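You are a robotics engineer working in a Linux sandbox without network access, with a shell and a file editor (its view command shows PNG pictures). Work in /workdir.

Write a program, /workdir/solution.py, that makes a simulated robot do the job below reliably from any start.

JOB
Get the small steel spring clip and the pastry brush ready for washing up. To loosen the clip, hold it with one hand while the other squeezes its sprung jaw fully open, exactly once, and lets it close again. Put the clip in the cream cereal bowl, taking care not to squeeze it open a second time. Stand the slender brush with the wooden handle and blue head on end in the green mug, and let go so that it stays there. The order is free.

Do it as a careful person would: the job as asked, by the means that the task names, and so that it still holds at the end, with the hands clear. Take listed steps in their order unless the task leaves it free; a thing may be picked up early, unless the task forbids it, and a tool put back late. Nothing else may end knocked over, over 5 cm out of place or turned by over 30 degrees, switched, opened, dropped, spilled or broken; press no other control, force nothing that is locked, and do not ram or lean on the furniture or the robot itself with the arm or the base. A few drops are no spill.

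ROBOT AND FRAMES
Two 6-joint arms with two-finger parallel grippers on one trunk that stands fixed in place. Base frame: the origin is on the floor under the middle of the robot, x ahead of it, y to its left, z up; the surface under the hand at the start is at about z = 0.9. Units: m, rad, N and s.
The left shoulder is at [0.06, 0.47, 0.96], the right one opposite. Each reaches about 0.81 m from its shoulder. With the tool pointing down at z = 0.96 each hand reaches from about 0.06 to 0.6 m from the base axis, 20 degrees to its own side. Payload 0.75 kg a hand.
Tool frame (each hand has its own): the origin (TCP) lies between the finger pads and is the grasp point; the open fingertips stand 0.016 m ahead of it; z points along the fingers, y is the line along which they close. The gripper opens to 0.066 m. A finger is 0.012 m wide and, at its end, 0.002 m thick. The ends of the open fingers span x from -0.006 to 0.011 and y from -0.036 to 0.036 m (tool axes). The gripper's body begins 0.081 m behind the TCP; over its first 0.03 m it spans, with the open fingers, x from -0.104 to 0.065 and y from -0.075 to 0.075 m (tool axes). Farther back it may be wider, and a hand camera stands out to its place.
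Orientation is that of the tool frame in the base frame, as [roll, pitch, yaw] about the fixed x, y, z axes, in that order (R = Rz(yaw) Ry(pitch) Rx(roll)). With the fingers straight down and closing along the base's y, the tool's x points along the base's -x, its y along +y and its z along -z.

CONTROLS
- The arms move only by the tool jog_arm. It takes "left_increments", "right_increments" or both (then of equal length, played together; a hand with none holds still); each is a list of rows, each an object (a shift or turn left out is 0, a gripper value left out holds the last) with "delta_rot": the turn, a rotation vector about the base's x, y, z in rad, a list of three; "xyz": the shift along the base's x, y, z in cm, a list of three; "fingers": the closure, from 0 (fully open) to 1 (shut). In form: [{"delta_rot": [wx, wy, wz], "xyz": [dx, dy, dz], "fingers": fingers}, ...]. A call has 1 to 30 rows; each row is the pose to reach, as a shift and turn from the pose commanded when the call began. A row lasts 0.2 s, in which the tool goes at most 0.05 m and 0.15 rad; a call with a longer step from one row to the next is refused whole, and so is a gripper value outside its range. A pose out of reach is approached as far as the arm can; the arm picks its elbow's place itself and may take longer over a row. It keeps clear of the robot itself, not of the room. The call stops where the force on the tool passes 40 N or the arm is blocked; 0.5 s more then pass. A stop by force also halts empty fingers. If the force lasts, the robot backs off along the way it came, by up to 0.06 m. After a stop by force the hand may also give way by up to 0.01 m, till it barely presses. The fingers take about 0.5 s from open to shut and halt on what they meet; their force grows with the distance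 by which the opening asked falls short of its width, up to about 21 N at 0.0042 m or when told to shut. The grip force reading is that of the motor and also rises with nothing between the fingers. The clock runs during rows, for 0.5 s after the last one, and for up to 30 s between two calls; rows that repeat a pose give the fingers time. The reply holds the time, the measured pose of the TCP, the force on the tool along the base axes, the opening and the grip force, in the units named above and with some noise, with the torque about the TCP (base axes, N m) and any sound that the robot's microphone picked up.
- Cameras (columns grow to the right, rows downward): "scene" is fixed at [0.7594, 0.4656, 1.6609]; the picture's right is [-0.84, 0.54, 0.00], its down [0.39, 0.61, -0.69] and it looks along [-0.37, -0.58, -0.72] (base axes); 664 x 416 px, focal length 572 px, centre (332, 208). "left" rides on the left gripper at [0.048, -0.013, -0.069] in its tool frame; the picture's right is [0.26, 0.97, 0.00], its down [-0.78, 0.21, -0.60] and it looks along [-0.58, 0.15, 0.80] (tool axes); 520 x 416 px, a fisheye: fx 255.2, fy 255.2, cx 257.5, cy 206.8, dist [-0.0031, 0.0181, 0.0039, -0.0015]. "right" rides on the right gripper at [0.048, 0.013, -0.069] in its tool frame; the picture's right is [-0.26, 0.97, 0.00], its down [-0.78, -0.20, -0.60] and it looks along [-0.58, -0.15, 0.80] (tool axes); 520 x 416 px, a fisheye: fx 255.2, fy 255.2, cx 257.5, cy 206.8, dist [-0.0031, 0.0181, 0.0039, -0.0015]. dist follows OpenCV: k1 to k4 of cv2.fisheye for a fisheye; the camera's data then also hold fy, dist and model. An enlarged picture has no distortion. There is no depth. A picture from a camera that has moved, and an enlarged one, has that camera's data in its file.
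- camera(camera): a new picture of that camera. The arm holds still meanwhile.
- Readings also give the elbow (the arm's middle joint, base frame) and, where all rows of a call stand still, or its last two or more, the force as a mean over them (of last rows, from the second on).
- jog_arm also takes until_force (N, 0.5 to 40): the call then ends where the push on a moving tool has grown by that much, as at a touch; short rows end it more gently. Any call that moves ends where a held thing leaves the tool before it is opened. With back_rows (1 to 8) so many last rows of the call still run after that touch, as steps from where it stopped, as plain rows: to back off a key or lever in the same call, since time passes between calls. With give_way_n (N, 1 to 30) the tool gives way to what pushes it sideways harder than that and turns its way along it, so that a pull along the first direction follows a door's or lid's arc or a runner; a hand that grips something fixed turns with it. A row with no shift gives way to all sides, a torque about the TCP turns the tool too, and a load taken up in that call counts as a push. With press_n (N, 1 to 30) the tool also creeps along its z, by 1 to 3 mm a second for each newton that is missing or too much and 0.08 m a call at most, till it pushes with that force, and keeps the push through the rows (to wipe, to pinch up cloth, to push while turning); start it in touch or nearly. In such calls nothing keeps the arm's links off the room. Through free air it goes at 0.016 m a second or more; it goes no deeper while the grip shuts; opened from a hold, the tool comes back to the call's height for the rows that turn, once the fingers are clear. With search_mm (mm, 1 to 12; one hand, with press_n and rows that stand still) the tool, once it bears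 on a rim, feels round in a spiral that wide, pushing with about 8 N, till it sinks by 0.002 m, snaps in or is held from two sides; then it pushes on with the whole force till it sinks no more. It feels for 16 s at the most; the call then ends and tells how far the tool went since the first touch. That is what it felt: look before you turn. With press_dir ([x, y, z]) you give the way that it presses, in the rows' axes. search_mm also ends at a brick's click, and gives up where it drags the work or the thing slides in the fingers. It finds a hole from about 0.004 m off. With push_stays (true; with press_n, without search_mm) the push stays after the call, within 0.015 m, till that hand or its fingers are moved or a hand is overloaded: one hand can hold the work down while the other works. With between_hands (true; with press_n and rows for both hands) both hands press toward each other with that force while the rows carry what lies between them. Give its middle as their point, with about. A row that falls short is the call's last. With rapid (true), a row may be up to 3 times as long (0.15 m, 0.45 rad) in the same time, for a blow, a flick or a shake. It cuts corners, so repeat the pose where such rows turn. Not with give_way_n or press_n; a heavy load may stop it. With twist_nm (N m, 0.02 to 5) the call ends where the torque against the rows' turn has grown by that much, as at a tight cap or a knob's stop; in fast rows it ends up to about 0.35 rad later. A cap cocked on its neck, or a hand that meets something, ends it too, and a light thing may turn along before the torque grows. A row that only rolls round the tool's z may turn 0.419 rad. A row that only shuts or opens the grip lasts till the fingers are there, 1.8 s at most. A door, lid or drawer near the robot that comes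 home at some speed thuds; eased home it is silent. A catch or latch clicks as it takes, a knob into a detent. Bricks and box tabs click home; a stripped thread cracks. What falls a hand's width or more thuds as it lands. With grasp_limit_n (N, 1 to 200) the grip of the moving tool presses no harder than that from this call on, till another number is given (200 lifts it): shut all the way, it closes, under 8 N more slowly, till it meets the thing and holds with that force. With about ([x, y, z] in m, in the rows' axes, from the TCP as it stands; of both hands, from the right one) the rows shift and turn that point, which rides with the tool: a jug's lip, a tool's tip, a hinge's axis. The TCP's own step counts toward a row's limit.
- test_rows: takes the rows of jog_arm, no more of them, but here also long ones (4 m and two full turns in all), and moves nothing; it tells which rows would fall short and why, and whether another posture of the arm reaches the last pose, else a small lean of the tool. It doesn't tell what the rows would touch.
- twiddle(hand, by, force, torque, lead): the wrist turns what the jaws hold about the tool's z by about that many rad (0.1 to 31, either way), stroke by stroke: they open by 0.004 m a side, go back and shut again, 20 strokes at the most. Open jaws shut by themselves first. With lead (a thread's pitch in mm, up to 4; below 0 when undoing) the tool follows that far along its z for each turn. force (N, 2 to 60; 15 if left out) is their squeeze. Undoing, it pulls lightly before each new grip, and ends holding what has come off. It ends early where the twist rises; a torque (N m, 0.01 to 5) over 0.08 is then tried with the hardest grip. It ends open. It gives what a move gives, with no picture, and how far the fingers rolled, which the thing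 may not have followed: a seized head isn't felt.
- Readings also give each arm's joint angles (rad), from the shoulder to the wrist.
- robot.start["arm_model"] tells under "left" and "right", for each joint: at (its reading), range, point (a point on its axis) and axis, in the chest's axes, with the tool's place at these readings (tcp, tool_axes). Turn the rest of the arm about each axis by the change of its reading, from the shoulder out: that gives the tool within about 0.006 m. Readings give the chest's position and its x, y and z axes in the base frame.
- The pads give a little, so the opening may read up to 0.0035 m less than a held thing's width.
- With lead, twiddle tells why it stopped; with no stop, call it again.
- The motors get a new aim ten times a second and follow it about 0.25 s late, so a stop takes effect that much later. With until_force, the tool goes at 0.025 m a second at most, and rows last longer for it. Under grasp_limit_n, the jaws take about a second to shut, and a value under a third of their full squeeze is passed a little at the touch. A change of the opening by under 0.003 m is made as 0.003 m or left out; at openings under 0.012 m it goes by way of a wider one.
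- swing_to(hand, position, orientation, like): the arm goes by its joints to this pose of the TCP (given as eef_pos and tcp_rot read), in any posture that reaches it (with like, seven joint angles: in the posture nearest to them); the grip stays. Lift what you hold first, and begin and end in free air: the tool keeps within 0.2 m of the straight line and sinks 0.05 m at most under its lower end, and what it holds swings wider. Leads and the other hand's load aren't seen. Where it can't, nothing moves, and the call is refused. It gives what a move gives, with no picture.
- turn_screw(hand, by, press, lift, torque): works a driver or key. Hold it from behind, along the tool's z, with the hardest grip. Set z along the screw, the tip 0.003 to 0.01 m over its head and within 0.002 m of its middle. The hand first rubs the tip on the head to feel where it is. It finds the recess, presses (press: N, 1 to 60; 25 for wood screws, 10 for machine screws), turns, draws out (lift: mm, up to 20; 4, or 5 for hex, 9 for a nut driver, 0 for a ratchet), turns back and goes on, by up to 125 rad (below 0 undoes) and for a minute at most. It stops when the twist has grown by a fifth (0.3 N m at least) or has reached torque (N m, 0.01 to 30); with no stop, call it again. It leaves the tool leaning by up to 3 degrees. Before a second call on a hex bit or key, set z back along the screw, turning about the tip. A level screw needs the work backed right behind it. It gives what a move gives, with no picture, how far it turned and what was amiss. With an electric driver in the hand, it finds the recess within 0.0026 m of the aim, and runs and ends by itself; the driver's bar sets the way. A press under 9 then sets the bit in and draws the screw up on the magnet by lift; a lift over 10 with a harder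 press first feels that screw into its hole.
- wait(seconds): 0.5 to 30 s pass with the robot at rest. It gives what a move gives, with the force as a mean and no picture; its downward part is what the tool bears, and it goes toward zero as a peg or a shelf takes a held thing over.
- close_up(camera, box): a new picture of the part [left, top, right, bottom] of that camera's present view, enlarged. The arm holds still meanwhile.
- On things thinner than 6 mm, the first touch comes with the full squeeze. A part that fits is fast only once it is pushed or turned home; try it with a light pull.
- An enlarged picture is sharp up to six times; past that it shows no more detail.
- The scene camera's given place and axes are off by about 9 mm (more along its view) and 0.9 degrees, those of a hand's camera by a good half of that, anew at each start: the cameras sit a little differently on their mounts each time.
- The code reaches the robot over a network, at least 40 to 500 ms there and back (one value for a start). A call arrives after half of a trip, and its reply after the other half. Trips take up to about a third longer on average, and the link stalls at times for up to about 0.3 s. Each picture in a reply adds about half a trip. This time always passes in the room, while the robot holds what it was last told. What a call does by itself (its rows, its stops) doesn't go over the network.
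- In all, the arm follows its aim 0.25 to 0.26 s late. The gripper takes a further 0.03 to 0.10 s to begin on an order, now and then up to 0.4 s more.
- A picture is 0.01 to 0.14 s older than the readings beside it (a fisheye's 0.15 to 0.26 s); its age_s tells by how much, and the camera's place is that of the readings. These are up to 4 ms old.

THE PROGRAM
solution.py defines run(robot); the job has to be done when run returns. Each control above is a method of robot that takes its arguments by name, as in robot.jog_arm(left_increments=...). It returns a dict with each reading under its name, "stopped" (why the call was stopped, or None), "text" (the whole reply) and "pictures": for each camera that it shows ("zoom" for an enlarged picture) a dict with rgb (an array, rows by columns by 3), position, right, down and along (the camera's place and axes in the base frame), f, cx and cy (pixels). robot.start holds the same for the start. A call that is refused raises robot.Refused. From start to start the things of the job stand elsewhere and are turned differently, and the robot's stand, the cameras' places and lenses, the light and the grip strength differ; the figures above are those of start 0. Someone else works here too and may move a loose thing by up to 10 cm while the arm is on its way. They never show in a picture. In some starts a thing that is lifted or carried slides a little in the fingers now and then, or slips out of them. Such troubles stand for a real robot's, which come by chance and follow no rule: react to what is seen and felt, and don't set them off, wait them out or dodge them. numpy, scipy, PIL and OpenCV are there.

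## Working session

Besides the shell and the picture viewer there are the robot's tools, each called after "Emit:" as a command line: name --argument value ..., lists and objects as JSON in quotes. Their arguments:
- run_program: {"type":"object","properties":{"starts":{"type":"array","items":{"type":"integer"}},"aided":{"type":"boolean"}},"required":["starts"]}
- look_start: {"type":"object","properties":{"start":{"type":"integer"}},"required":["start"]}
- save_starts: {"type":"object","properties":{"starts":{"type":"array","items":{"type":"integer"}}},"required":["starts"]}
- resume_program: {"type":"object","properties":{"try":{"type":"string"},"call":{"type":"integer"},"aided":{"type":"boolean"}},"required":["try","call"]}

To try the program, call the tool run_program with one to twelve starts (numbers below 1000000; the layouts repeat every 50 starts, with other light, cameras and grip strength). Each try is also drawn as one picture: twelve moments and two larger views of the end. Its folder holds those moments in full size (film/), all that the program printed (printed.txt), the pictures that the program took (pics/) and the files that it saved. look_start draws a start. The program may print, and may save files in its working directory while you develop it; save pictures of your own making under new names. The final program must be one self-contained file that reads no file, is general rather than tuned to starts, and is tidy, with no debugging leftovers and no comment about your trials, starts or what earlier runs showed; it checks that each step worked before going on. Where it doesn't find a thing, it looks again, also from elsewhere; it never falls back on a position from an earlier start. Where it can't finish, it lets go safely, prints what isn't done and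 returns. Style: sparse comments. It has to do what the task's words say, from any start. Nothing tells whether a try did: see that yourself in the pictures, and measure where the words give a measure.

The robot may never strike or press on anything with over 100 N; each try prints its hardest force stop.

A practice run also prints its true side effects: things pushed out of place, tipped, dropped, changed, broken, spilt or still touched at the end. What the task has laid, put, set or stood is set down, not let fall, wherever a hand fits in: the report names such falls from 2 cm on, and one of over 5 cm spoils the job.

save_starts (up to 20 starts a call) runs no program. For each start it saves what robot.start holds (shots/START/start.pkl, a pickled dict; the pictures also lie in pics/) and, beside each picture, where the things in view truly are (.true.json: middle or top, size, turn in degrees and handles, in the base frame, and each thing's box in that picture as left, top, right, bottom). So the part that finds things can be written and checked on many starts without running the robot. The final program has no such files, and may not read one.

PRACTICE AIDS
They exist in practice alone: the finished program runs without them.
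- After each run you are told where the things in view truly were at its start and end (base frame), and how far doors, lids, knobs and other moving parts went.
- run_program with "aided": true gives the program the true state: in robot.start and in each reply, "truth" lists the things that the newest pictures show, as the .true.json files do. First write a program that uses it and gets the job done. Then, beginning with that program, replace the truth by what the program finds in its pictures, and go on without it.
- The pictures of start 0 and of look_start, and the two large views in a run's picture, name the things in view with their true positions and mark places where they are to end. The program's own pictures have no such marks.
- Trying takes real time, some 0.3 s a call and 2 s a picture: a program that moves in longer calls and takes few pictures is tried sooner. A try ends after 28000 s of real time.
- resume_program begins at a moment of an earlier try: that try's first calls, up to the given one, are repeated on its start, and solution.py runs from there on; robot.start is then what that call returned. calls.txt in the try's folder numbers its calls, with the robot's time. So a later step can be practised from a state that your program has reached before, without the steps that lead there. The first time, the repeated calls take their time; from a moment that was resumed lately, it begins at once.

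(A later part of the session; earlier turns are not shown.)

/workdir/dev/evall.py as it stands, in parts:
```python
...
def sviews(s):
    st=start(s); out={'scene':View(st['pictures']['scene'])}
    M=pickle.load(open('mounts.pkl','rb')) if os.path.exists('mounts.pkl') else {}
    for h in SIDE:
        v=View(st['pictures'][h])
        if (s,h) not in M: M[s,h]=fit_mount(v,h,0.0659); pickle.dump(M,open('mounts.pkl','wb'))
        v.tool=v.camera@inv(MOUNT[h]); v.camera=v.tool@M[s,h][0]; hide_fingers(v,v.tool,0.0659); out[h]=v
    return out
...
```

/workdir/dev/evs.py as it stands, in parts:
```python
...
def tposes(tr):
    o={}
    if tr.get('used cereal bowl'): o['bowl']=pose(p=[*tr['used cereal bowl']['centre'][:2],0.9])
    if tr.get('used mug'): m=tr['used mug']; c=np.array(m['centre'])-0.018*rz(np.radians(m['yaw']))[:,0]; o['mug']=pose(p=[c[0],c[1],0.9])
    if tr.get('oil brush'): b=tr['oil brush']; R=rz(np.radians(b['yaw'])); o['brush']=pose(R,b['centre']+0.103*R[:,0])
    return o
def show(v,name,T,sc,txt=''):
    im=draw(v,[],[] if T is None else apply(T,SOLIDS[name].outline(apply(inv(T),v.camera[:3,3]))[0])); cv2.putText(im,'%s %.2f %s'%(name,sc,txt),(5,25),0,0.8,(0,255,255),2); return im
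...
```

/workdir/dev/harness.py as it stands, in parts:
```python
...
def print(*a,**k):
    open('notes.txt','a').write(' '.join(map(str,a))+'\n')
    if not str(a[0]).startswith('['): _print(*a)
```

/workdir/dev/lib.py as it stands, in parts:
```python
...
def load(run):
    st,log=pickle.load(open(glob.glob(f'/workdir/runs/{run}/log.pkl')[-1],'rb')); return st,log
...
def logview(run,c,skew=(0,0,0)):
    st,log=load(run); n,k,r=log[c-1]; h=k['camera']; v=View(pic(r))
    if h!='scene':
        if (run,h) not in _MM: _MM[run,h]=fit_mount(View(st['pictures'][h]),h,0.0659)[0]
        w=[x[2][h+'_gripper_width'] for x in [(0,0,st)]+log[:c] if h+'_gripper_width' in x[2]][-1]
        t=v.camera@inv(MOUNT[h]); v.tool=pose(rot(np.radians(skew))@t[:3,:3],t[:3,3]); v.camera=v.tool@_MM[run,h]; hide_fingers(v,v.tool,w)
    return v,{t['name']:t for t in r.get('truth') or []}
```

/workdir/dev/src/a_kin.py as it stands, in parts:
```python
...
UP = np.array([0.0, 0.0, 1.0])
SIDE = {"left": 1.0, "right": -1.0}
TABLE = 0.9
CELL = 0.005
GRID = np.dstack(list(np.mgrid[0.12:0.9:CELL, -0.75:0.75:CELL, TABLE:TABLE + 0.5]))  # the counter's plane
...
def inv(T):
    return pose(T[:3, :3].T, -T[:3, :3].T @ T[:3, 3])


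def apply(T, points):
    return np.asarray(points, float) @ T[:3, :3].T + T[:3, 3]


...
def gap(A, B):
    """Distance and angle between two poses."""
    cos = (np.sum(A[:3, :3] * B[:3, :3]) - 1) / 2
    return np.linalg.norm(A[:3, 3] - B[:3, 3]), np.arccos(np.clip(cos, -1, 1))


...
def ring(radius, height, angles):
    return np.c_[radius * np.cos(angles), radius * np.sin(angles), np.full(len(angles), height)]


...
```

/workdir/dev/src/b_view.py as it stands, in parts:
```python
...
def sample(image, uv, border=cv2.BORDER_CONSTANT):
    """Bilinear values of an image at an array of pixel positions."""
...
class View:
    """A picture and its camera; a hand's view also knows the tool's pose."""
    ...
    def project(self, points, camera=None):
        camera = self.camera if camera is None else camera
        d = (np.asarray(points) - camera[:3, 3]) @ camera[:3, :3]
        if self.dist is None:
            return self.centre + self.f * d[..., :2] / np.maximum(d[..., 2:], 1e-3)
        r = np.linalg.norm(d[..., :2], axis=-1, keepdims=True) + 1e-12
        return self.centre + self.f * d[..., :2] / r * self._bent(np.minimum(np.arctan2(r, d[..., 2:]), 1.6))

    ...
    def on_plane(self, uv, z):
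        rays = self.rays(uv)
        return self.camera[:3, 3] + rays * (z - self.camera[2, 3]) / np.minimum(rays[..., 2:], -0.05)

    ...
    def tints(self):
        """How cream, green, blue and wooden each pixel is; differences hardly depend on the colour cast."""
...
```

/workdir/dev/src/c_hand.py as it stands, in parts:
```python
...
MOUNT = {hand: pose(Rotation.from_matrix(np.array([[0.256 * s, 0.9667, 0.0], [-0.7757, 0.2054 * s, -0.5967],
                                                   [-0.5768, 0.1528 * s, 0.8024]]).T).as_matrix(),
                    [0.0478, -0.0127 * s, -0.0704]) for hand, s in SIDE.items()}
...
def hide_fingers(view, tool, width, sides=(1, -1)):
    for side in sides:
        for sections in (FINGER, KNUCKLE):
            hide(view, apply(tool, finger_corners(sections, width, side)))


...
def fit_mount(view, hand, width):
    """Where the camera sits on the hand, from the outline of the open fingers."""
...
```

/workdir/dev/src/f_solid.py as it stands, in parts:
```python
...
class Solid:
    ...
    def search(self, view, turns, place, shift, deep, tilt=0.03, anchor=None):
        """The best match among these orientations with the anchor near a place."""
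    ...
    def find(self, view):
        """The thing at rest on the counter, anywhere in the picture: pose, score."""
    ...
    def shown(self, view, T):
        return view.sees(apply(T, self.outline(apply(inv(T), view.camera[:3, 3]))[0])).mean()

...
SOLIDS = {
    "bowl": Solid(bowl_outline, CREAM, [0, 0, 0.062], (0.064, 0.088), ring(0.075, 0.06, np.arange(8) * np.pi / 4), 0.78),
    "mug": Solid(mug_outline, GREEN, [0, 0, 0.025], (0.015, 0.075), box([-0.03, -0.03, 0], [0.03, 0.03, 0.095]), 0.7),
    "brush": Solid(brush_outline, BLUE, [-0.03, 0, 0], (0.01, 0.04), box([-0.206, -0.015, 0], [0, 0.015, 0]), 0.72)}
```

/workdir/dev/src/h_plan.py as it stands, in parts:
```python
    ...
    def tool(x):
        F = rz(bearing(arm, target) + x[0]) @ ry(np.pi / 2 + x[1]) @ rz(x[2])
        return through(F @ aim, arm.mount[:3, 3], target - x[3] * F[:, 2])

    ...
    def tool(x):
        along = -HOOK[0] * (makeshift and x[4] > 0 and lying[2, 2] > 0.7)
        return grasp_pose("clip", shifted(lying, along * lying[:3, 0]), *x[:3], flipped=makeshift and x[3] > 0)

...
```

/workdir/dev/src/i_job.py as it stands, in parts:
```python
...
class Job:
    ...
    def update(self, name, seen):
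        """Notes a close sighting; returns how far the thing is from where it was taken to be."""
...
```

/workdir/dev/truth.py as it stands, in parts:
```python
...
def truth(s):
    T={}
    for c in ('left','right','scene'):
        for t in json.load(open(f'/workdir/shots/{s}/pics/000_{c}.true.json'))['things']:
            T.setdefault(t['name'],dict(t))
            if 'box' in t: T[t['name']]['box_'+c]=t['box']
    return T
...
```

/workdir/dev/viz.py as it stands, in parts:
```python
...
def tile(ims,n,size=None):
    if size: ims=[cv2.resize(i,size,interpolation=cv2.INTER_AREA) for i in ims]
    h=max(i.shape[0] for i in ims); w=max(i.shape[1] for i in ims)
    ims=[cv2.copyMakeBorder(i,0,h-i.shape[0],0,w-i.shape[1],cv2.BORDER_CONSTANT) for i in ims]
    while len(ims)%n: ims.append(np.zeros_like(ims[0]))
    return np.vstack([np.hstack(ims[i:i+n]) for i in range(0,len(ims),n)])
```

```bash
cd /workdir/dev && cat build.py ed.py harness.py lib.py n.sh show.py; cat fp.py; cat fake.py; cat cl.py; ls /workdir/runs | tail -20
```

```text
import glob,sys
src=''.join(open(f).read() for f in sorted(glob.glob('/workdir/dev/src/*.py')))
if len(sys.argv)>1 and sys.argv[1]=='final':
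    src=''.join(l for l in src.splitlines(True) if not l.rstrip().endswith('#D'))
else: src+=''.join(open('/workdir/dev/'+f).read() for f in sys.argv[1:])+open('/workdir/dev/harness.py').read()
compile(src,'solution.py','exec'); open('/workdir/solution.py','w').write(src); print(len(src.splitlines()),'lines')
def sub(f,a,b):
    f='/workdir/dev/'+(f if '/' in f or f=='harness.py' else 'src/'+f)
    s=open(f).read(); assert s.count(a)==1,(f,a,s.count(a)); open(f,'w').write(s.replace(a,b))
def block(f,a,b,new):
    f='/workdir/dev/src/'+f; s=open(f).read(); assert s.count(a)==1,(f,a,s.count(a)); i=s.index(a); j=len(s) if b is None else s.index(b,i+1); open(f,'w').write(s[:i]+new+s[j:])

# ===== development harness
import pickle as _pk, time as _tm, traceback as _tb
_LOG=[]; _NOTES=[]; _T=[0.0]
def note(*a):
    with np.printoptions(precision=3,suppress=True,linewidth=200): print('[%d %.0fs]'%(len(_LOG),_T[0]),*[round(float(x),4) if isinstance(x,(float,np.floating)) else x for x in a])
def shot(tag,view,lines=(),text=''):
    im=(255*(view.rgb[:,:,::-1]/255.)**0.7).astype(np.uint8).copy()
    e=cv2.morphologyEx((view.free>0.5).astype(np.uint8),cv2.MORPH_GRADIENT,np.ones((2,2)))>0; im[e]=(160,90,0)
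    for L in lines: cv2.polylines(im,[np.clip(view.project(np.array(L))*16,-1e6,1e6).astype(np.int32)],False,(0,0,255),1,cv2.LINE_AA,4)
    cv2.putText(im,'%d %s %s'%(len(_LOG),tag,text),(4,20),0,0.65,(0,255,255),2); _NOTES.append(0)
    cv2.imwrite('dbg_%03d_%03d_%s.jpg'%(len(_NOTES),len(_LOG),tag),im)
def clipshot(tag,view,T,score,opened=0.0):
    shot(tag,view,[] if T is None else [apply(T,CLIP_BODY),apply(T,(CLIP_LEVER-COIL)@ry(opened).T+COIL)],'%.2f'%score)
def solidshot(tag,view,found):
    L=[]; txt=''
    for n,(T,sc) in found.items():
        txt+='%s %.2f '%(n[:2],sc)
        if T is not None: L+=[[p,p+1e-4] for p in apply(T,SOLIDS[n].outline(apply(inv(T),view.camera[:3,3]))[0])]
    shot(tag,view,L,txt)
def brush_truth():
    b,m=TRUE('oil brush'),TRUE('used mug')
    if b and m:
        c=np.array(m['centre'])-0.018*rz(np.radians(m['yaw']))[:,0]; c[2]=0.9
        return 'TRUE tip',1e3*(b['centre']+0.103*unit(np.array(b['centre'])-b['handles'][0])-c),b['tilt'],b['foot_top_z']
def TRUE(name):
    for n,k,r in _LOG[::-1]+[(0,0,_START[0])]:
        for t in r.get('truth') or []:
            if t['name']==name: return t
_START=[None]
class _Proxy:
    def __init__(s,r): s._r=r; s.start=r.start; s.Refused=r.Refused; _START[0]=r.start
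    def __getattr__(s,n):
        def f(**k):
            r=getattr(s._r,n)(**k); _T[0]=r.get('time',_T[0])
            _LOG.append((n,k,{a:({c:{x:(y if x!='rgb' else cv2.imencode('.png',y)[1]) for x,y in p.items()} for c,p in b.items()} if a=='pictures' else b) for a,b in r.items()}))
            if r.get('stopped'): note('STOPPED',r['stopped'])
            for a in r:
                if 'sound' in a or 'heard' in a: note('SOUND',a,r[a])
            return r
        return f
_run=run
def run(robot):
    t0=_tm.process_time()
    try: _run(_Proxy(robot))
    except Exception: _tb.print_exc(file=__import__('sys').stdout)
    _pk.dump((robot.start,_LOG),open('log.pkl','wb')); note('cpu',_tm.process_time()-t0)
_print=print; _out=[]
def print(*a,**k):
    open('notes.txt','a').write(' '.join(map(str,a))+'\n')
    if not str(a[0]).startswith('['): _print(*a)
import glob,pickle,sys,time
for _f in sorted(glob.glob('/workdir/dev/src/*.py')): exec(compile(open(_f).read(),_f,'exec'))
from viz import crop,gam,tile
from truth import truth,start
np.set_printoptions(precision=2,suppress=True,linewidth=170)
def load(run):
    st,log=pickle.load(open(glob.glob(f'/workdir/runs/{run}/log.pkl')[-1],'rb')); return st,log
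def pic(r):
    p=dict(list(r['pictures'].values())[0]); p['rgb']=cv2.imdecode(p['rgb'],-1); return p
def joints(run,h):
    st,log=load(run); K=Kinematics(st['arm_model'][h],np.array(st['chest position'])); Q=lambda r:np.array(r[h+'_joint angles'])[[0,1,3,4,5,6]]
    cmd=K.forward(Q(st)); out=[]
    for i,(n,k,r) in enumerate(log):
        if h+'_increments' in k:
            x=k[h+'_increments'][-1]; cmd=pose(rot(x['delta_rot'])@cmd[:3,:3],cmd[:3,3]+np.array(x['xyz'])/100)
            if r['stopped']: cmd=K.forward(Q(r))
            out.append((i+1,r['time'],len(k[h+'_increments']),K.inverse(cmd,-0.3),Q(r),r))
    return out
def views(run):
    vs,tr=pickle.load(open(f'/workdir/runs/{run}/views.pkl','rb')); out=[]
    for tag,d in vs:
        v=View.__new__(View); v.__dict__.update(d); v._slopes=None; v._tints=None; out.append((tag,v))
    return out,tr
def draw(v,lines,pts=(),col=(0,0,255),im=None):
    im=gam(v.rgb[:,:,::-1]).copy() if im is None else im
    for L in lines: cv2.polylines(im,[np.clip(v.project(np.array(L))*16,-1e6,1e6).astype(np.int32)],False,col,1,cv2.LINE_AA,4)
    if len(pts):
        for p in np.clip(v.project(np.array(pts)),-1e4,1e4): cv2.circle(im,(int(p[0]*16),int(p[1]*16)),14,col,-1,cv2.LINE_AA,4)
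    return im
def clipdraw(v,T,txt='',opened=0):
    im=draw(v,[] if T is None else [apply(T,CLIP_BODY),apply(T,(CLIP_LEVER-COIL)@ry(opened).T+COIL),apply(T,COIL+COIL_TURNS[:30])]); cv2.putText(im,txt,(5,25),0,0.8,(0,255,255),2); return im
_MM={}
def logview(run,c,skew=(0,0,0)):
    st,log=load(run); n,k,r=log[c-1]; h=k['camera']; v=View(pic(r))
    if h!='scene':
        if (run,h) not in _MM: _MM[run,h]=fit_mount(View(st['pictures'][h]),h,0.0659)[0]
        w=[x[2][h+'_gripper_width'] for x in [(0,0,st)]+log[:c] if h+'_gripper_width' in x[2]][-1]
        t=v.camera@inv(MOUNT[h]); v.tool=pose(rot(np.radians(skew))@t[:3,:3],t[:3,3]); v.camera=v.tool@_MM[run,h]; hide_fingers(v,v.tool,w)
    return v,{t['name']:t for t in r.get('truth') or []}
#!/bin/bash
grep -vE "${2:- go | close | jaw |SOUND|'name'| scene }" /workdir/runs/$1/notes.txt | sed 's/array//g; s/  */ /g; s/\(\.[0-9]\{3\}\)[0-9]*/\1/g' | cut -c1-150
import sys,glob,re,cv2
from viz import tile
# show.py runglob regex ncols size
fs=[f for f in sorted(glob.glob(f'/workdir/runs/{sys.argv[1]}/dbg_*.jpg')) if re.search(sys.argv[2],f.split('/')[-1])]
n=int(sys.argv[3]) if len(sys.argv)>3 else 5; S=int(sys.argv[4]) if len(sys.argv)>4 else 380
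ims=[]
for f in fs:
    im=cv2.imread(f); s=S/max(im.shape[:2]); im=cv2.resize(im,None,fx=s,fy=s,interpolation=cv2.INTER_AREA)
    cv2.putText(im,f.split('/')[-2].split('start')[1],(4,im.shape[0]-6),0,0.5,(0,255,0),1); ims.append(im)
print(len(fs)); cv2.imwrite('/workdir/dev/v.png',tile(ims,n))
from evall import *
def allviews():
    for s in range(50):
        P=tposes(truth(s))
        for c,v in sviews(s).items(): yield s,c,v,P
    for run in ('009_start0','009_start8','009_start13','010_start21','010_start0'):
        st,log=load(run); s=int(run.split('start')[1]); P=tposes(truth(s)); M=pickle.load(open('mounts.pkl','rb')); last=[]
        for i,(n,k,r) in enumerate(log):
            if n=='camera':
                h=k['camera']; v=View(pic(r))
                if any(gap(v.camera,c)[0]<0.03 for c in last): continue
                last.append(v.camera)
                if h!='scene': v.tool=v.camera@inv(MOUNT[h]); v.camera=v.tool@M[s,h][0]; hide_fingers(v,v.tool,r.get(h+'_gripper_width',0.066))
                P=dict(P); P.update(tposes({t['name']:t for t in r['truth']}))
                yield s,'%s%d'%(h[0],i+1),v,P
if __name__=='__main__':
    name=sys.argv[1]; so=SOLIDS[name]; ims=[]; R=[]
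    for s,c,v,P in allviews():
        T,sc=so.find(v); m=so.bounds.mean(0)
        if T is None or name not in P or sc<0.5: continue
        ok=np.linalg.norm(apply(T,m)-apply(P[name],m))<0.09
        a=np.arange(24)*np.pi/12; i,o=[np.median(sample(v.tints(),v.project(p))[v.sees(p)],0) for p in (apply(T,ring(0.062,0.062,a)),apply(T,ring(0.095,0.062,a)))]
        R.append((ok,sc,T[2,3]-0.9,*(i-o),v.scale(T[:3,3]),np.degrees(np.arccos(T[2,2]))))
        if not ok: print(s,c,np.array(R[-1]),T[:3,3]); ims.append(show(v,name,T,sc,'%d %s'%(s,c)))
    R=np.array(R); print(len(R),'true quantiles\n',np.quantile(R[R[:,0]>0],[0,0.02,0.1,0.5,0.9,0.98,1],axis=0))
    if ims: cv2.imwrite('v_%s.png'%name,tile([cv2.resize(i,None,fx=0.55,fy=0.55,interpolation=cv2.INTER_AREA) for i in ims[:25]],5))
from evall import *
import lib
class Fake:
    def __init__(s,n): s.start=start(n)
def clip_pose(tr):
    j=tr['clip jaw']; v=unit(j['axis']); return pose(np.c_[np.cross(v,UP),v,UP],[*j['pivot'][:2],0.9])
def setup(s,chart=True):
    r=Fake(s); M=pickle.load(open('mounts.pkl','rb')); cal=Arm.calibrate; Arm.calibrate=lambda *a:None
    A={h:Arm(r,h) for h in SIDE}; Arm.calibrate=cal
    A['left'].other,A['right'].other=A['right'],A['left']
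    tr=truth(s); room=Room(); room.things={k:at_rest(k,T) for k,T in tposes(tr).items()}
    if 'clip jaw' in tr: room.things['clip']=at_rest('clip',clip_pose(tr))
    if chart:
        for v in sviews(s).values(): room.chart(v)
    return A,room
def park(a): a.q=a.kin.inverse(pose(rz(0)@ry(np.pi),[0.28,0.45*SIDE[a.hand],1.17]))
from lib import *
import re
for d in sorted(glob.glob('/workdir/runs/'+sys.argv[1])):
    st,log=load(d.split('/')[-1]); L=open(d+'/notes.txt').read().splitlines()
    for i,l in enumerate(L):
        if ' closed ' in l:
            c=int(l[1:].split()[0]); g=[x for x in L[:i] if ' go ' in x][-1]; u=[x for x in L[:i] if ' update ' in x][-3:]; h=g.split()[3]
            print(d.split('/')[-1][9:],u[-1].split()[3],h,'upd z',[float(re.findall(r'-?[\d.]+',x.split('[')[2])[2]) for x in u],'err',g.split(h)[1],'z',[log[k][2][h+'_eef_pos'][2] for k in (c-2,c-1)],'F',[log[k][2][h+'_force'] for k in (c-2,c-1)],l.split()[-1])
009_start8
010_start0
010_start13
010_start2
010_start21
010_start26
010_start31
010_start42
011_start13
011_start2
011_start21
011_start8
012_start15
012_start22
012_start26
012_start29
012_start36
012_start39
012_start4
012_start7
```

```bash
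cd /workdir/dev && export OMP_NUM_THREADS=1 OPENBLAS_NUM_THREADS=1; python cl.py '01[12]*'; for r in /workdir/runs/01[12]*; do echo "== $r"; grep -h Setback $r/notes.txt | sort | uniq -c; tail -1 $r/notes.txt; done
```

```text
13 clip left upd z [0.937, -1.874, -2.567] err  [-0.157 -0.108  0.243] z [0.915, 0.9141] F [[-4.6, 3.0, 3.4], [-16.2, 14.3, 0.0]] 0.0118
13 brush right upd z [13.861, -2.881, -3.367] err  [ 0.13  -1.211 -0.309] z [0.9182, 0.9176] F [[3.1, 3.6, 6.0], [5.0, 7.5, 9.5]] 0.0157
2 clip left upd z [0.37, 5.638, -1.659] err  [-1.144  0.931  0.167] z [0.9211, 0.92] F [[2.2, -1.6, 5.5], [4.1, -2.2, 5.9]] 0.0117
2 brush right upd z [10.553, -2.371, 2.095] err  [-1.503  0.428  1.078] z [0.9221, 0.923] F [[0.5, 1.9, 7.0], [-2.1, -5.0, 5.7]] 0.0
2 brush right upd z [0.231, -1.972, 1.425] err  [-1.496 -1.294  0.185] z [0.9203, 0.9198] F [[0.0, 2.5, 7.7], [-0.7, 1.1, 7.4]] 0.0158
21 clip right upd z [-0.781, -5.922, 0.796] err  [-0.488  0.674  0.269] z [0.9131, 0.9134] F [[-11.1, -15.2, -1.2], [-19.6, -23.6, 0.0]] 0.012
21 brush right upd z [8.641, -0.629, -1.598] err  [1.302 0.996 0.351] z [0.9188, 0.9186] F [[-12.1, -26.8, -3.9], [-2.5, -3.5, 2.9]] 0.0153
8 clip left upd z [0.498, 4.962, 1.923] err  [ 0.437  0.12  -0.217] z [0.9228, 0.9219] F [[2.5, -1.2, 7.8], [-1.3, 1.2, 5.1]] 0.0122
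8 brush right upd z [11.326, -2.888, -3.494] err  [-0.933 -0.136  1.268] z [0.9163, 0.9161] F [[1.4, 2.5, 6.2], [0.3, -1.6, 5.7]] 0.0157
15 clip left upd z [4.904, -5.023, 2.676] err  [-0.123 -0.322  2.063] z [0.917, 0.9168] F [[2.5, -0.1, 9.7], [-4.4, 1.5, 4.3]] 0.0118
15 clip left upd z [-11.859, 5.544, -0.266] err  [0.474 0.549 0.1  ] z [0.9129, 0.9125] F [[1.7, -0.1, 6.8], [1.2, 1.3, 7.2]] 0.0122
15 brush right upd z [6.865, -0.585, -0.381] err  [-1.128  0.513  2.409] z [0.9168, 0.9163] F [[-12.0, -18.4, 1.4], [-1.6, -1.9, 3.7]] 0.0163
15 brush right upd z [11.433, 0.75, -0.843] err  [0.537 0.376 4.055] z [0.9176, 0.9172] F [[-2.6, -2.2, 2.8], [-9.3, -18.5, 0.8]] 0.0159
22 clip left upd z [1.066, -0.214, 3.657] err  [-0.466 -0.637 -0.828] z [0.9186, 0.9175] F [[4.9, -3.8, 6.4], [-0.5, 0.6, 6.0]] 0.0116
22 clip left upd z [-1.322, 2.595, -2.744] err  [ 0.467 -0.317  1.524] z [0.9164, 0.9163] F [[6.8, -3.8, 11.7], [4.5, 2.5, 9.2]] 0.0117
22 brush right upd z [-18.555, -6.495, -1.11] err  [-1.135 -1.851  7.319] z [0.9184, 0.9161] F [[-6.8, -10.1, 13.6], [0.3, 2.5, 11.4]] 0.0162
26 clip left upd z [3.601, -2.831, 1.695] err  [-0.086 -0.416  0.983] z [0.9185, 0.9184] F [[-10.8, 9.4, 0.5], [-16.6, 12.9, -0.4]] 0.0122
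26 clip left upd z [0.295, 2.419, 0.111] err  [-0.355  0.345  1.374] z [0.9179, 0.9174] F [[2.9, -2.6, 8.4], [2.5, -5.3, 11.6]] 0.0118
26 brush right upd z [44.221, -5.023, -1.43] err  [-0.455 -2.002  6.87 ] z [0.9251, 0.9247] F [[-2.6, -5.4, 13.2], [1.4, 1.9, 0.5]] 0.0291
26 brush right upd z [8.154, -2.133, -5.626] err  [0.601 0.289 7.07 ] z [0.9248, 0.9242] F [[2.6, 2.3, 17.3], [-3.0, -1.5, 12.8]] 0.0158
29 clip left upd z [4.811, -3.304, 0.247] err  [-2.715  0.94   0.047] z [0.9038, 0.9033] F [[0.1, 0.6, 7.7], [-1.9, 1.1, 6.8]] 0.0123
29 brush right upd z [28.004, -6.535, -4.144] err  [ 0.214 -1.737  6.152] z [0.9237, 0.9232] F [[3.7, 0.5, 17.8], [-3.2, -3.3, -1.1]] 0.0291
29 brush right upd z [10.02, -4.866, -5.402] err  [-0.193  0.511  7.128] z [0.9239, 0.9232] F [[4.8, 2.1, 17.1], [-0.7, -0.8, 16.0]] 0.016
36 clip left upd z [3.399, -2.336, 0.24] err  [ 0.025 -0.753 -0.636] z [0.915, 0.9146] F [[-4.3, 5.1, 2.8], [4.9, -7.6, 8.7]] 0.012
36 brush right upd z [20.704, -12.437, -6.872] err  [0.001 1.835 0.532] z [0.9203, 0.9202] F [[-11.1, -15.9, -0.8], [-1.2, -2.1, 2.5]] 0.0156
36 brush right upd z [27.566, -7.269, -6.311] err  [-0.808  0.103  0.295] z [0.9185, 0.9188] F [[-21.5, -27.9, -4.4], [-21.0, -26.6, -0.1]] 0.0156
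39 clip left upd z [2.208, -2.194, 0.214] err  [ 0.012 -0.932  0.369] z [0.9124, 0.9119] F [[1.9, -2.2, 6.1], [-2.9, 2.5, 4.1]] 0.012
39 brush left upd z [2.462, -6.033, -2.37] err  [-1.55  -0.734  3.633] z [0.9245, 0.9243] F [[2.9, -4.6, 15.8], [1.5, -7.1, 11.6]] 0.0162
39 brush right upd z [-5.247, -3.735, -2.359] err  [-0.479 -0.823  3.68 ] z [0.9164, 0.9159] F [[1.5, 0.3, 11.8], [3.0, 4.4, 15.9]] 0.0162
4 clip left upd z [-13.934, 11.574, 0.145] err  [ 0.294 -0.153  0.048] z [0.9015, 0.9012] F [[-0.3, -1.5, 7.9], [-0.7, 0.0, 8.3]] 0.0118
4 brush right upd z [13.249, -3.084, -4.789] err  [0.469 0.162 6.205] z [0.914, 0.9133] F [[4.6, 2.2, 17.0], [-1.0, 0.4, 16.2]] 0.0158
7 clip left upd z [-0.405, 0.45, 0.936] err  [-0.1   -0.075  1.584] z [0.915, 0.9149] F [[1.1, -1.8, 8.1], [4.9, -9.8, 12.0]] 0.0115
7 clip left upd z [11.692, -4.292, 2.383] err  [ 0.88   1.393 -0.777] z [0.9243, 0.9236] F [[0.7, -0.9, 5.2], [-1.2, 0.9, 4.3]] 0.0122
7 brush right upd z [5.875, -2.046, -1.223] err  [-1.256  0.845  2.432] z [0.9144, 0.9137] F [[-0.9, 5.9, 13.1], [-1.7, 0.6, 10.8]] 0.0162
== /workdir/runs/011_start13
[110 279s] cpu 58.5192
== /workdir/runs/011_start2
      1 Setback: the brush is not where it was.
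      1 Setback: the fingers missed the brush.
[154 322s] cpu 81.9918
== /workdir/runs/011_start21
      1 Setback: the bowl is farther than expected.
      1 Setback: the left hand does not see the clip.
[122 296s] cpu 79.9171
== /workdir/runs/011_start8
[115 257s] cpu 62.3954
== /workdir/runs/012_start15
      2 Setback: the bowl is farther than expected.
      5 Setback: the bowl is not where it was.
      1 Setback: the bowl stands otherwise than expected.
      1 Setback: the brush has left the right hand.
      1 Setback: the left arm has no way to its next pose.
      1 Setback: the left hand does not see the brush.
      1 Setback: the right arm has no way to its next pose.
      1 Setback: there is no place to lay the clip.
[246 605s] cpu 143.8795
== /workdir/runs/012_start22
[130 279s] cpu 55.1477
== /workdir/runs/012_start26
      1 Setback: no hand can get at the clip.
      1 Setback: the clip has slid in the fingers.
      3 Setback: the clip is not where it was.
      2 Setback: the clip lies otherwise than expected.
      1 Setback: the fingers missed the brush.
[187 435s] cpu 110.666
== /workdir/runs/012_start29
      1 Setback: the clip has slid in the fingers.
      1 Setback: the fingers missed the brush.
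[140 298s] cpu 64.2314
== /workdir/runs/012_start36
      1 Setback: the brush has left the right hand.
      1 Setback: the brush lies otherwise than expected.
[143 347s] cpu 58.6964
== /workdir/runs/012_start39
     12 Setback: the brush is nowhere to be seen.
[457 1091s] cpu 193.2571
== /workdir/runs/012_start4
[128 262s] cpu 66.317
== /workdir/runs/012_start7
      2 Setback: the brush lies otherwise than expected.
      1 Setback: the clip has slid in the fingers.
      1 Setback: the left arm has no way to its next pose.
[159 382s] cpu 88.9195
```

```bash
cd /workdir/dev && ./n.sh 012_start15 | head -150
```

```text
[1 0s] survey None {'mug': ([ 0.551, -0.148, 0.9 ]), 'brush': ([ 0.432, -0.22 , 0.901])} None
[4 10s] survey (0.45, -0.15, 0.0) {'mug': ([ 0.544, -0.137, 0.9 ]), 'brush': ([ 0.443, -0.198, 0.908])} [1.393 3.296 0. ]
[7 18s] survey (0.45, 0.15, 0.0) {'bowl': ([0.608, 0.102, 0.9 ]), 'brush': ([ 0.47 , -0.168, 0.898])} [-1.682 1.123 0. ]
[8 18s] survey None {'bowl': ([0.606, 0.081, 0.9 ]), 'mug': ([ 0.551, -0.148, 0.9 ]), 'brush': ([ 0.432, -0.22 , 0.901])} None
[14 29s] survey (0.45, 0.15, 0.0) {'bowl': ([0.609, 0.099, 0.9 ])} [-2.222 1.48 -0. ]
[18 29s] take clip False left inf
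[18 29s] take clip True left 0.611
[21 41s] update clip [ 3.72 -13.309 4.904] [ 0.153 0.661 -1.015]
[25 52s] update clip [-0.574 -3.02 -5.023] [ 1.561 2.913 -0.184]
[29 60s] update clip [-0.845 0.164 2.676] [0.576 2.405 0.47 ]
[31 66s] closed 0.011
[33 70s] grip 0.260 0.011 [-46.576 -0. 39.72 ] [ 0.398 33.499 -0.462]
[39 97s] take clip False left 0.026
[43 104s] update clip [-12.929 8.553 -11.859] [-5.136 -3.473 3.156]
[47 114s] update clip [ 0.59 -2.483 5.544] [ 0.743 -2.764 -1.905]
[49 118s] update clip [ 0.026 -0.692 -0.266] [ 0.346 -2.46 -0.248]
[51 123s] closed 0.012
[53 128s] grip 0.565 0.012 [ 3.343 -0.122 5.245] [ 0.87 -22.758 1.47 ]
[55 137s] grip 0.540 0.012 [4.17 0.312 5.558] [ 0.636 -25.917 1.07 ]
[55 137s] room 1 0.009
[57 144s] meet 0.605 [-0.419 2.001 -2.326] [ 2.104 -2.229 2.51 ]
[61 151s] meet 0.651 [ 0.611 -0.024 -1.084] [-0.454 0.097 0.103]
[64 157s] meet 0.612 [-0.711 -1.747 -1.732] [-2.018 1.071 1.183]
[73 176s] STOPPED stopped in row 4 (right hand): the held thing left the tool; the commanded pose is now the measured one
[77 181s] full 0.016
[86 202s] grip 0.559 0.012 [ 3.71 -0.249 4.879] [ 3.376 -22.536 2.115]
Setback: the bowl is not where it was.
[89 211s] survey None {'mug': ([ 0.551, -0.148, 0.9 ])} None
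[91 218s] survey (0.45, 0.15, 0.0) {} [-2.222 1.48 -0. ]
[94 230s] survey (0.45, -0.15, 0.0) {'bowl': ([0.656, 0.027, 0.9 ]), 'mug': ([ 0.542, -0.136, 0.9 ]), 'brush': ([ 0.442, -0.197, 0.904])} [1.589 3.627
[96 234s] grip 0.571 0.011 [4.013 0.504 5.151] [ -1.991 -30.743 -0.532]
Setback: the bowl is not where it was.
[99 244s] survey None {'mug': ([ 0.551, -0.148, 0.9 ]), 'brush': ([ 0.43 , -0.217, 0.9 ])} None
[101 251s] survey (0.45, 0.15, 0.0) {} [-2.222 1.48 -0. ]
[104 260s] survey (0.45, -0.15, 0.0) {'bowl': ([0.657, 0.028, 0.9 ]), 'mug': ([ 0.543, -0.136, 0.9 ]), 'brush': ([ 0.442, -0.197, 0.904])} [1.726 3.7 
[106 264s] grip 0.556 0.011 [4.78 0.017 3.184] [ 0.425 -36.353 -0.173]
[108 274s] update bowl [33.791 -2.36 0.724] [-0.493 -0.515 1.791]
[109 274s] grip 0.573 0.011 [ 5.68 -0.834 0.753] [ -2.871 -41.321 -1.095]
Setback: the bowl is farther than expected.
[110 274s] grip 0.574 0.011 [ 5.67 -0.851 0.624] [ -2.948 -41.232 -1.02 ]
Setback: the bowl is not where it was.
[113 284s] survey None {'mug': ([ 0.551, -0.149, 0.9 ])} None
[115 291s] survey (0.45, 0.15, 0.0) {} [-2.222 1.48 -0. ]
[118 298s] survey (0.45, -0.15, 0.0) {'mug': ([ 0.541, -0.136, 0.9 ]), 'brush': ([ 0.441, -0.196, 0.904])} [1.813 3.939 0.004]
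[121 305s] survey (0.36, 0.32, 0.5) {'mug': ([ 0.59 , -0.141, 0.9 ]), 'brush': ([ 0.485, -0.215, 0.9 ])} [-2.087 1.713 0.006]
[124 312s] survey (0.36, -0.32, -0.5) {'brush': ([ 0.439, -0.196, 0.901])} [1.79 3.957 0.003]
[127 322s] survey (0.58, 0.05, 0.6) {'mug': ([ 0.565, -0.135, 0.9 ])} [-1.691 1.801 0.014]
[130 333s] survey (0.58, -0.05, -0.6) {'bowl': ([0.673, 0.039, 0.9 ]), 'mug': ([ 0.553, -0.13 , 0.9 ]), 'brush': ([ 0.449, -0.199, 0.907])} [2.315 3.9
[132 338s] grip 0.471 0.011 [12.945 -1.787 -6.196] [ -6.766 -58.517 -9.082]
[134 349s] update bowl [ 17.763 -12.442 4.281] [-0.137 0.308 0.051]
[135 349s] grip 0.402 0.011 [ 9.994 -0.716 -1.684] [ -5.098 -51.71 -10.049]
Setback: the bowl is farther than expected.
Setback: there is no place to lay the clip.
[136 349s] grip 0.400 0.011 [ 9.275 -0.374 -2.023] [ -4.483 -50.109 -10.223]
Setback: the bowl is not where it was.
[139 360s] survey None {} None
[141 367s] survey (0.45, 0.15, 0.0) {'brush': ([ 0.462, -0.156, 0.9 ])} [-1.845 1.776 0.011]
[144 375s] survey (0.45, -0.15, 0.0) {'bowl': ([0.657, 0.03 , 0.9 ]), 'mug': ([ 0.542, -0.134, 0.9 ]), 'brush': ([ 0.441, -0.194, 0.905])} [2.287 3.92
[146 379s] grip 0.493 0.011 [ 9.753 -0.342 -1.076] [ -5.326 -50.824 -13.25 ]
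[148 390s] update bowl [40.079 -2.27 -3.136] [-0.697 -0.453 -0.172]
Setback: the bowl stands otherwise than expected.
[149 390s] grip 0.463 0.011 [ 8.994 -0.232 -1.731] [ -4.738 -49.769 -15.158]
Setback: the bowl is not where it was.
[152 397s] survey None {} None
[154 404s] survey (0.45, 0.15, 0.0) {'brush': ([ 0.468, -0.159, 0.9 ])} [-1.995 1.749 0.008]
[157 412s] survey (0.45, -0.15, 0.0) {'bowl': ([0.656, 0.03 , 0.9 ]), 'mug': ([ 0.542, -0.134, 0.9 ]), 'brush': ([ 0.441, -0.194, 0.904])} [2.237 3.99
[159 416s] grip 0.515 0.011 [ 9.961 -0.258 -0.167] [ -5.433 -51.821 -21.436]
[161 427s] update bowl [28.402 -5.95 6.824] [0.5 1.146 0.155]
[162 427s] grip 0.429 0.011 [11.841 -1.067 -4.802] [ -6.493 -57.054 -20.982]
[168 442s] update bowl [ 4.101 0.005 -2.644] [ 0.35 0.549 -0.039]
[169 442s] grip 0.52 0.011 [10.076 -0.068 -1.533] [ -5.509 -53.297 -22.498]
[170 449s] drop [-0.002 0.001 0.041]
Setback: the left arm has no way to its next pose.
[174 457s] update bowl [ 7.183 8.414 -4.131] [0.575 0.087 1.052]
[175 457s] take brush False right -0.051
[180 476s] update brush [8.354 3.439 6.865] [ 2.951 1.566 -0.433]
[184 484s] update brush [ 5.536 -1.347 -0.585] [ 1.466 1.486 -0.027]
[186 487s] update brush [ 2.125 0.239 -0.381] [ 0.913 1.126 -0.078]
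[188 492s] closed 0.016
[189 496s] STOPPED stopped in row 19 (right hand): the held thing left the tool; the commanded pose is now the measured one
Setback: the brush has left the right hand.
[190 496s] survey None {'bowl': ([0.688, 0.03 , 0.9 ]), 'mug': ([ 0.551, -0.148, 0.9 ]), 'brush': ([ 0.396, -0.189, 0.898])} None
[190 496s] take brush False right -0.062
[194 507s] update brush [13.057 26.697 11.433] [2.621 1.25 1.876]
[198 516s] update brush [ 6.937 -1.218 0.75 ] [ 1.481 1.405 -0.327]
[200 519s] update brush [ 2.231 -0.15 -0.843] [ 0.919 1.504 -0.001]
[202 523s] closed 0.015
[207 539s] update mug [ 2.923 -14.489 -1.315] [-0.076 0.322 -0.869]
[209 539s] watch [ 32.951 12.633 120.712] [-9.5 11.355 0.828] ('TRUE tip', ([ 27.725, 17. , 122.135]), 87, [1.022, 1.229])
Setback: the right arm has no way to its next pose.
[216 556s] update mug [ 8.802 -9.627 -15.413] [ 0.537 0.165 -0.053]
Setback: the left hand does not see the brush.
[223 570s] update mug [-3.361 -0.902 -0.342] [ 0.217 0.11 -1.469]
[225 570s] watch [ 3.769 -3.773 118.79 ] [13.435 1.832 -1.923] ('TRUE tip', ([ 7.276, -10.724, 119.123]), 82, [1.018, 1.224])
[230 578s] update mug [ 7.416 -13.154 -18.245] [0.111 0.185 0.857]
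[232 578s] watch [ -0.855 2.115 122.678] [ 0.964 -0.049 1.188] ('TRUE tip', ([ -1.652, -2.978, 123.806]), 82, [1.022, 1.229])
[237 587s] low ('TRUE tip', ([-2.691, -4.364, 12.432]), 82, [0.911, 1.117])
[241 597s] update mug [ 5.654 -10.877 -16.438] [ 0.113 0.074 -1.502]
[243 597s] stood 0.679 [ 49.552 -55.189 -3.488] [ 0.072 -0.513 -0.855] ('TRUE tip', ([-4.871, -1.247, 9.387]), 69, [0.907, 1.104])
[245 597s] stood 0.579 [ -7.274 -36.586 2.118] [-0.3 -0.273 -0.914] ('TRUE tip', ([-4.871, -1.247, 9.387]), 69, [0.907, 1.104])
Done.
[246 605s] cpu 143.879
```

```bash
cd /workdir/dev && export OMP_NUM_THREADS=1 OPENBLAS_NUM_THREADS=1; cat evall.py evs.py; cat > t.py <<'E'
from evall import *
ims=[]
for c in (1,89,88,91,98,112):
    v,tr=logview('012_start15',c); P=tposes(tr); so=SOLIDS['bowl']
    T,sc=so.find(v)
    T2,sc2=(so.search(v,[np.eye(3)],apply(P['bowl'],so.anchor),0.04,0.02) if 'bowl' in P else (None,0))
    print(c,sc,sc2,None if T2 is None else (T2[:3,3],so.shown(v,T2)))
    ims.append(show(v,'bowl',T2,sc2,str(c)))
cv2.imwrite('v.png',tile(ims,3))
E
python t.py
```

```text
from evs import *
import os
def sviews(s):
    st=start(s); out={'scene':View(st['pictures']['scene'])}
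    M=pickle.load(open('mounts.pkl','rb')) if os.path.exists('mounts.pkl') else {}
    for h in SIDE:
        v=View(st['pictures'][h])
        if (s,h) not in M: M[s,h]=fit_mount(v,h,0.0659); pickle.dump(M,open('mounts.pkl','wb'))
        v.tool=v.camera@inv(MOUNT[h]); v.camera=v.tool@M[s,h][0]; hide_fingers(v,v.tool,0.0659); out[h]=v
    return out
if __name__=='__main__':
    res=[]; ims=[]
    for s in range(50):
        P=tposes(truth(s))
        for c,v in sviews(s).items():
            for name in sys.argv[1:]:
                so=SOLIDS[name]; T,sc=so.find(v); m=so.bounds.mean(0)
                if name not in P: continue
                vis=v.sees(apply(P[name],so.outline(apply(inv(P[name]),v.camera[:3,3]))[0])).mean()
                ok=T is not None and np.linalg.norm(apply(T,m)-apply(P[name],m))<0.08
                res.append((name,c,ok,sc,vis,0 if T is None else v.scale(apply(T,m)),s))
                if (not ok and sc>0.55) or (vis>0.95 and (not ok or sc<0.65)): ims.append(show(v,name,T,sc,'%d %s %d'%(s,ok,res[-1][5])))
    for name in sys.argv[1:]:
        for cs in (('scene',),('left','right')):
            r=[x for x in res if x[0]==name and x[1] in cs]
            print(name,cs,'vis',sum(x[4]>0.95 for x in r),'found',sum(x[4]>0.95 and x[2] and x[3]>0.65 for x in r),'any',sum(x[2] and x[3]>0.65 for x in r),'false',sorted([(round(x[3],2),int(x[5])) for x in r if not x[2]])[-6:])
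    print(len(ims)); cv2.imwrite('v.png',tile([cv2.resize(i,None,fx=0.6,fy=0.6,interpolation=cv2.INTER_AREA) for i in ims[:35]],5))
from lib import *
def tposes(tr):
    o={}
    if tr.get('used cereal bowl'): o['bowl']=pose(p=[*tr['used cereal bowl']['centre'][:2],0.9])
    if tr.get('used mug'): m=tr['used mug']; c=np.array(m['centre'])-0.018*rz(np.radians(m['yaw']))[:,0]; o['mug']=pose(p=[c[0],c[1],0.9])
    if tr.get('oil brush'): b=tr['oil brush']; R=rz(np.radians(b['yaw'])); o['brush']=pose(R,b['centre']+0.103*R[:,0])
    return o
def show(v,name,T,sc,txt=''):
    im=draw(v,[],[] if T is None else apply(T,SOLIDS[name].outline(apply(inv(T),v.camera[:3,3]))[0])); cv2.putText(im,'%s %.2f %s'%(name,sc,txt),(5,25),0,0.8,(0,255,255),2); return im
if __name__=='__main__':
    name=sys.argv[1]; ims=[]
    for s in (1,3,10,14,21):
        V,tr=views(f'008_start{s}'); P=tposes(tr)
        for tag,v in V:
            if name in tag or tag=='wide':
                t0=time.time(); T,sc=SOLIDS[name].find(v); c=SOLIDS[name].bounds.mean(0)
                print(s,tag,'%.2f'%sc,None if T is None else (1e3*(apply(T,c)-apply(P[name],c)),np.degrees(rotvec(T[:3,:3]@P[name][:3,:3].T))),'%.1fs'%(time.time()-t0))
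                ims.append(show(v,name,T,sc,str(s)))
    cv2.imwrite('v.png',tile([cv2.resize(i[:,max(0,i.shape[1]//2-260):][:,:520],None,fx=0.62,fy=0.62,interpolation=cv2.INTER_AREA) for i in ims],6))
1 0.41722520192464185 0.8428752687242295 (array([0.61, 0.09, 0.91]), np.float64(1.0))
89 0.391232517030504 0.7977397183337842 (array([0.69, 0.03, 0.91]), np.float64(0.8888888888888888))
88 0.6286618329476619 0.6094928409742272 (array([0.71, 0.03, 0.89]), np.float64(0.6666666666666666))
91 0.6508254304938359 0.642222413229286 (array([0.69, 0.04, 0.91]), np.float64(0.6527777777777778))
98 0.4533898565504286 0.23432089696769792 (array([0.68, 0.01, 0.92]), np.float64(0.5972222222222222))
112 0.6867810784662522 0.5177659173970709 (array([0.7 , 0.03, 0.9 ]), np.float64(0.2916666666666667))
```

View /workdir/dev/v.png

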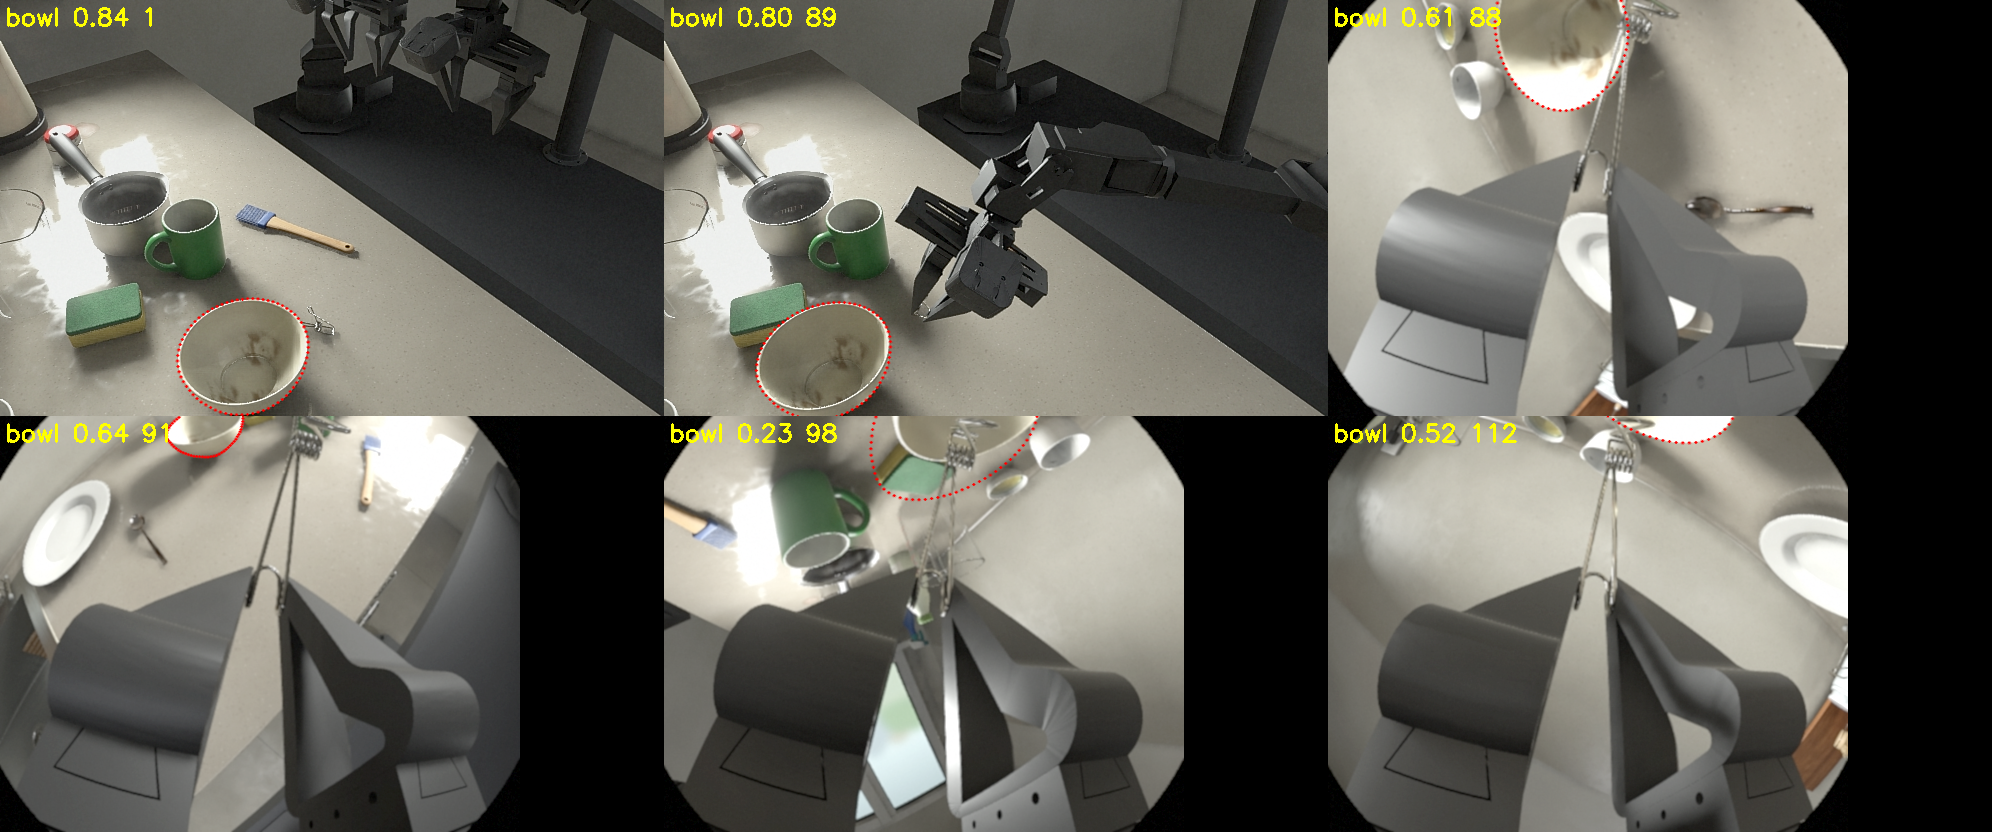

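```bash
cd /workdir/dev && export OMP_NUM_THREADS=1 OPENBLAS_NUM_THREADS=1; cat > allv.py <<'E'
from evall import *
import os
def allviews(runs=('01[0-9]*',)):
    for s in range(50):
        P=tposes(truth(s))
        for c,v in sviews(s).items(): yield s,c,v,P
    for d in sorted(sum([glob.glob('/workdir/runs/'+r) for r in runs],[])):
        run=d.split('/')[-1]
        if not os.path.exists(d+'/log.pkl'): continue
        st,log=load(run); s=int(run.split('start')[1]); P=tposes(truth(s%50)); last=[]; W={h:0.066 for h in SIDE}
        M={h:fit_mount(View(st['pictures'][h]),h,0.0659)[0] for h in SIDE}
        for i,(n,k,r) in enumerate(log):
            for h in SIDE: W[h]=r.get(h+'_gripper_width',W[h])
            if r.get('truth'): P=dict(P); P.update(tposes({t['name']:t for t in r['truth']}))
            if n=='camera':
                h=k['camera']; v=View(pic(r))
                if any(gap(v.camera,c)[0]<0.03 for c in last) and not (h=='scene' and s==15 and i in (88,98)): continue
                last.append(v.camera)
                if h!='scene': v.tool=v.camera@inv(MOUNT[h]); v.camera=v.tool@M[h]; hide_fingers(v,v.tool,W[h])
                yield s,'%s%d'%(h[0],i+1),v,P
if __name__=='__main__':
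    pickle.dump([(s,c,dict(v.__dict__,free=v.free>0.5),P) for s,c,v,P in allviews()],open('allv.pkl','wb'))
def cached():
    for s,c,d,P in pickle.load(open('/workdir/dev/allv.pkl','rb')):
        v=View.__new__(View); v.__dict__.update(d); v.free=v.free.astype(np.float32); yield s,c,v,P
E
time python allv.py; ls -la allv.pkl
cat > t.py <<'E'
from allv import *
so=SOLIDS['bowl']
def cues(view):
    grid = GRID + so.anchor[2] * UP
    uv = view.project(grid)
    seen, tint = sample(view.free, uv), sample(view.tints(), uv)[..., so.tint]
    hi=sample(cv2.dilate(view.tints()[...,so.tint],np.ones((5,5))),uv)
    lo=sample(cv2.erode(view.tints()[...,so.tint],np.ones((5,5))),uv)
    e=np.tanh(hi-lo)
    out=[0,0,0,0]
    for way in ring(1 / CELL, 0, np.arange(24) * np.pi / 12)[:, :2]:
        inner, outer, mid = (np.rint(r * way).astype(int) for r in so.radii+(0.075,))
        R=lambda a,k:np.roll(a,k,(0,1))
        w=R(seen,inner)*R(seen,outer)/24
        out[0]+=np.tanh(R(tint,inner)-R(tint,outer))*w
        out[1]+=np.tanh(np.maximum(R(tint,inner),R(hi,mid))-R(hi,outer))*w
        out[2]+=(R(e,mid)-0.5*R(e,inner)-0.5*R(e,outer))*w
    out[3]=out[0]+out[2]
    return grid,out
R=[]
for s,c,v,P in cached():
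    if 'bowl' not in P or so.shown(v,P['bowl'])<0.7: continue
    T,sc=so.search(v,[np.eye(3)],apply(P['bowl'],so.anchor),0.05,0.025)
    if sc<0.7: continue
    grid,out=cues(v); true=v.on_plane(v.project(apply(T,so.anchor)),TABLE+so.anchor[2]); ranks=[]
    for spots in out:
        spots=cv2.GaussianBlur(spots,(0,0),1.0)
        peaks=sorted(map(tuple,np.argwhere((spots == ndimage.maximum_filter(spots, 9)) & (spots > 0.15))),key=lambda at:-spots[at])
        ranks.append(next((i for i,at in enumerate(peaks) if np.linalg.norm(grid[at]-true)<0.03),99))
    R.append(ranks)
    if max(ranks[0],ranks[1],ranks[3])>8: print(s,c,round(sc,2),ranks)
R=np.array(R); print(len(R))
for k in (1,3,6,10,14): print(k,(R>=k).sum(0))
E
time python t.py
```

```text
-rw-r--r-- 1 agent agent 347893941 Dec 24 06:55 allv.pkl
15 scene 0.86 [99, 0, 0, 54]
15 left 0.79 [99, 99, 0, 99]
16 left 0.83 [1, 99, 99, 1]
20 scene 0.98 [10, 0, 0, 0]
27 left 0.76 [99, 99, 99, 99]
42 left 0.75 [9, 99, 0, 10]
0 r7 0.8 [99, 99, 99, 99]
13 r7 0.82 [4, 99, 99, 99]
2 r7 0.89 [0, 99, 0, 0]
26 r7 0.9 [0, 99, 0, 0]
26 l42 0.86 [36, 24, 99, 51]
42 l4 0.75 [9, 99, 99, 10]
42 r7 0.85 [99, 99, 99, 99]
8 r4 0.86 [99, 12, 99, 99]
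15 s1 0.84 [99, 0, 0, 49]
15 s89 0.8 [99, 0, 0, 10]
15 s99 0.81 [16, 0, 0, 5]
15 l174 0.92 [99, 0, 0, 7]
22 r4 0.78 [3, 99, 99, 99]
36 l7 0.9 [99, 99, 0, 99]
7 l104 0.83 [19, 0, 0, 6]
149
1 [44 21 17 27]
3 [23 15 17 20]
6 [19 15 17 16]
10 [14 14 17 14]
14 [13 13 17 11]
real	0m39.030s
user	0m20.036s
sys	0m19.388s

real	0m11.843s
user	0m10.756s
sys	0m1.080s
```

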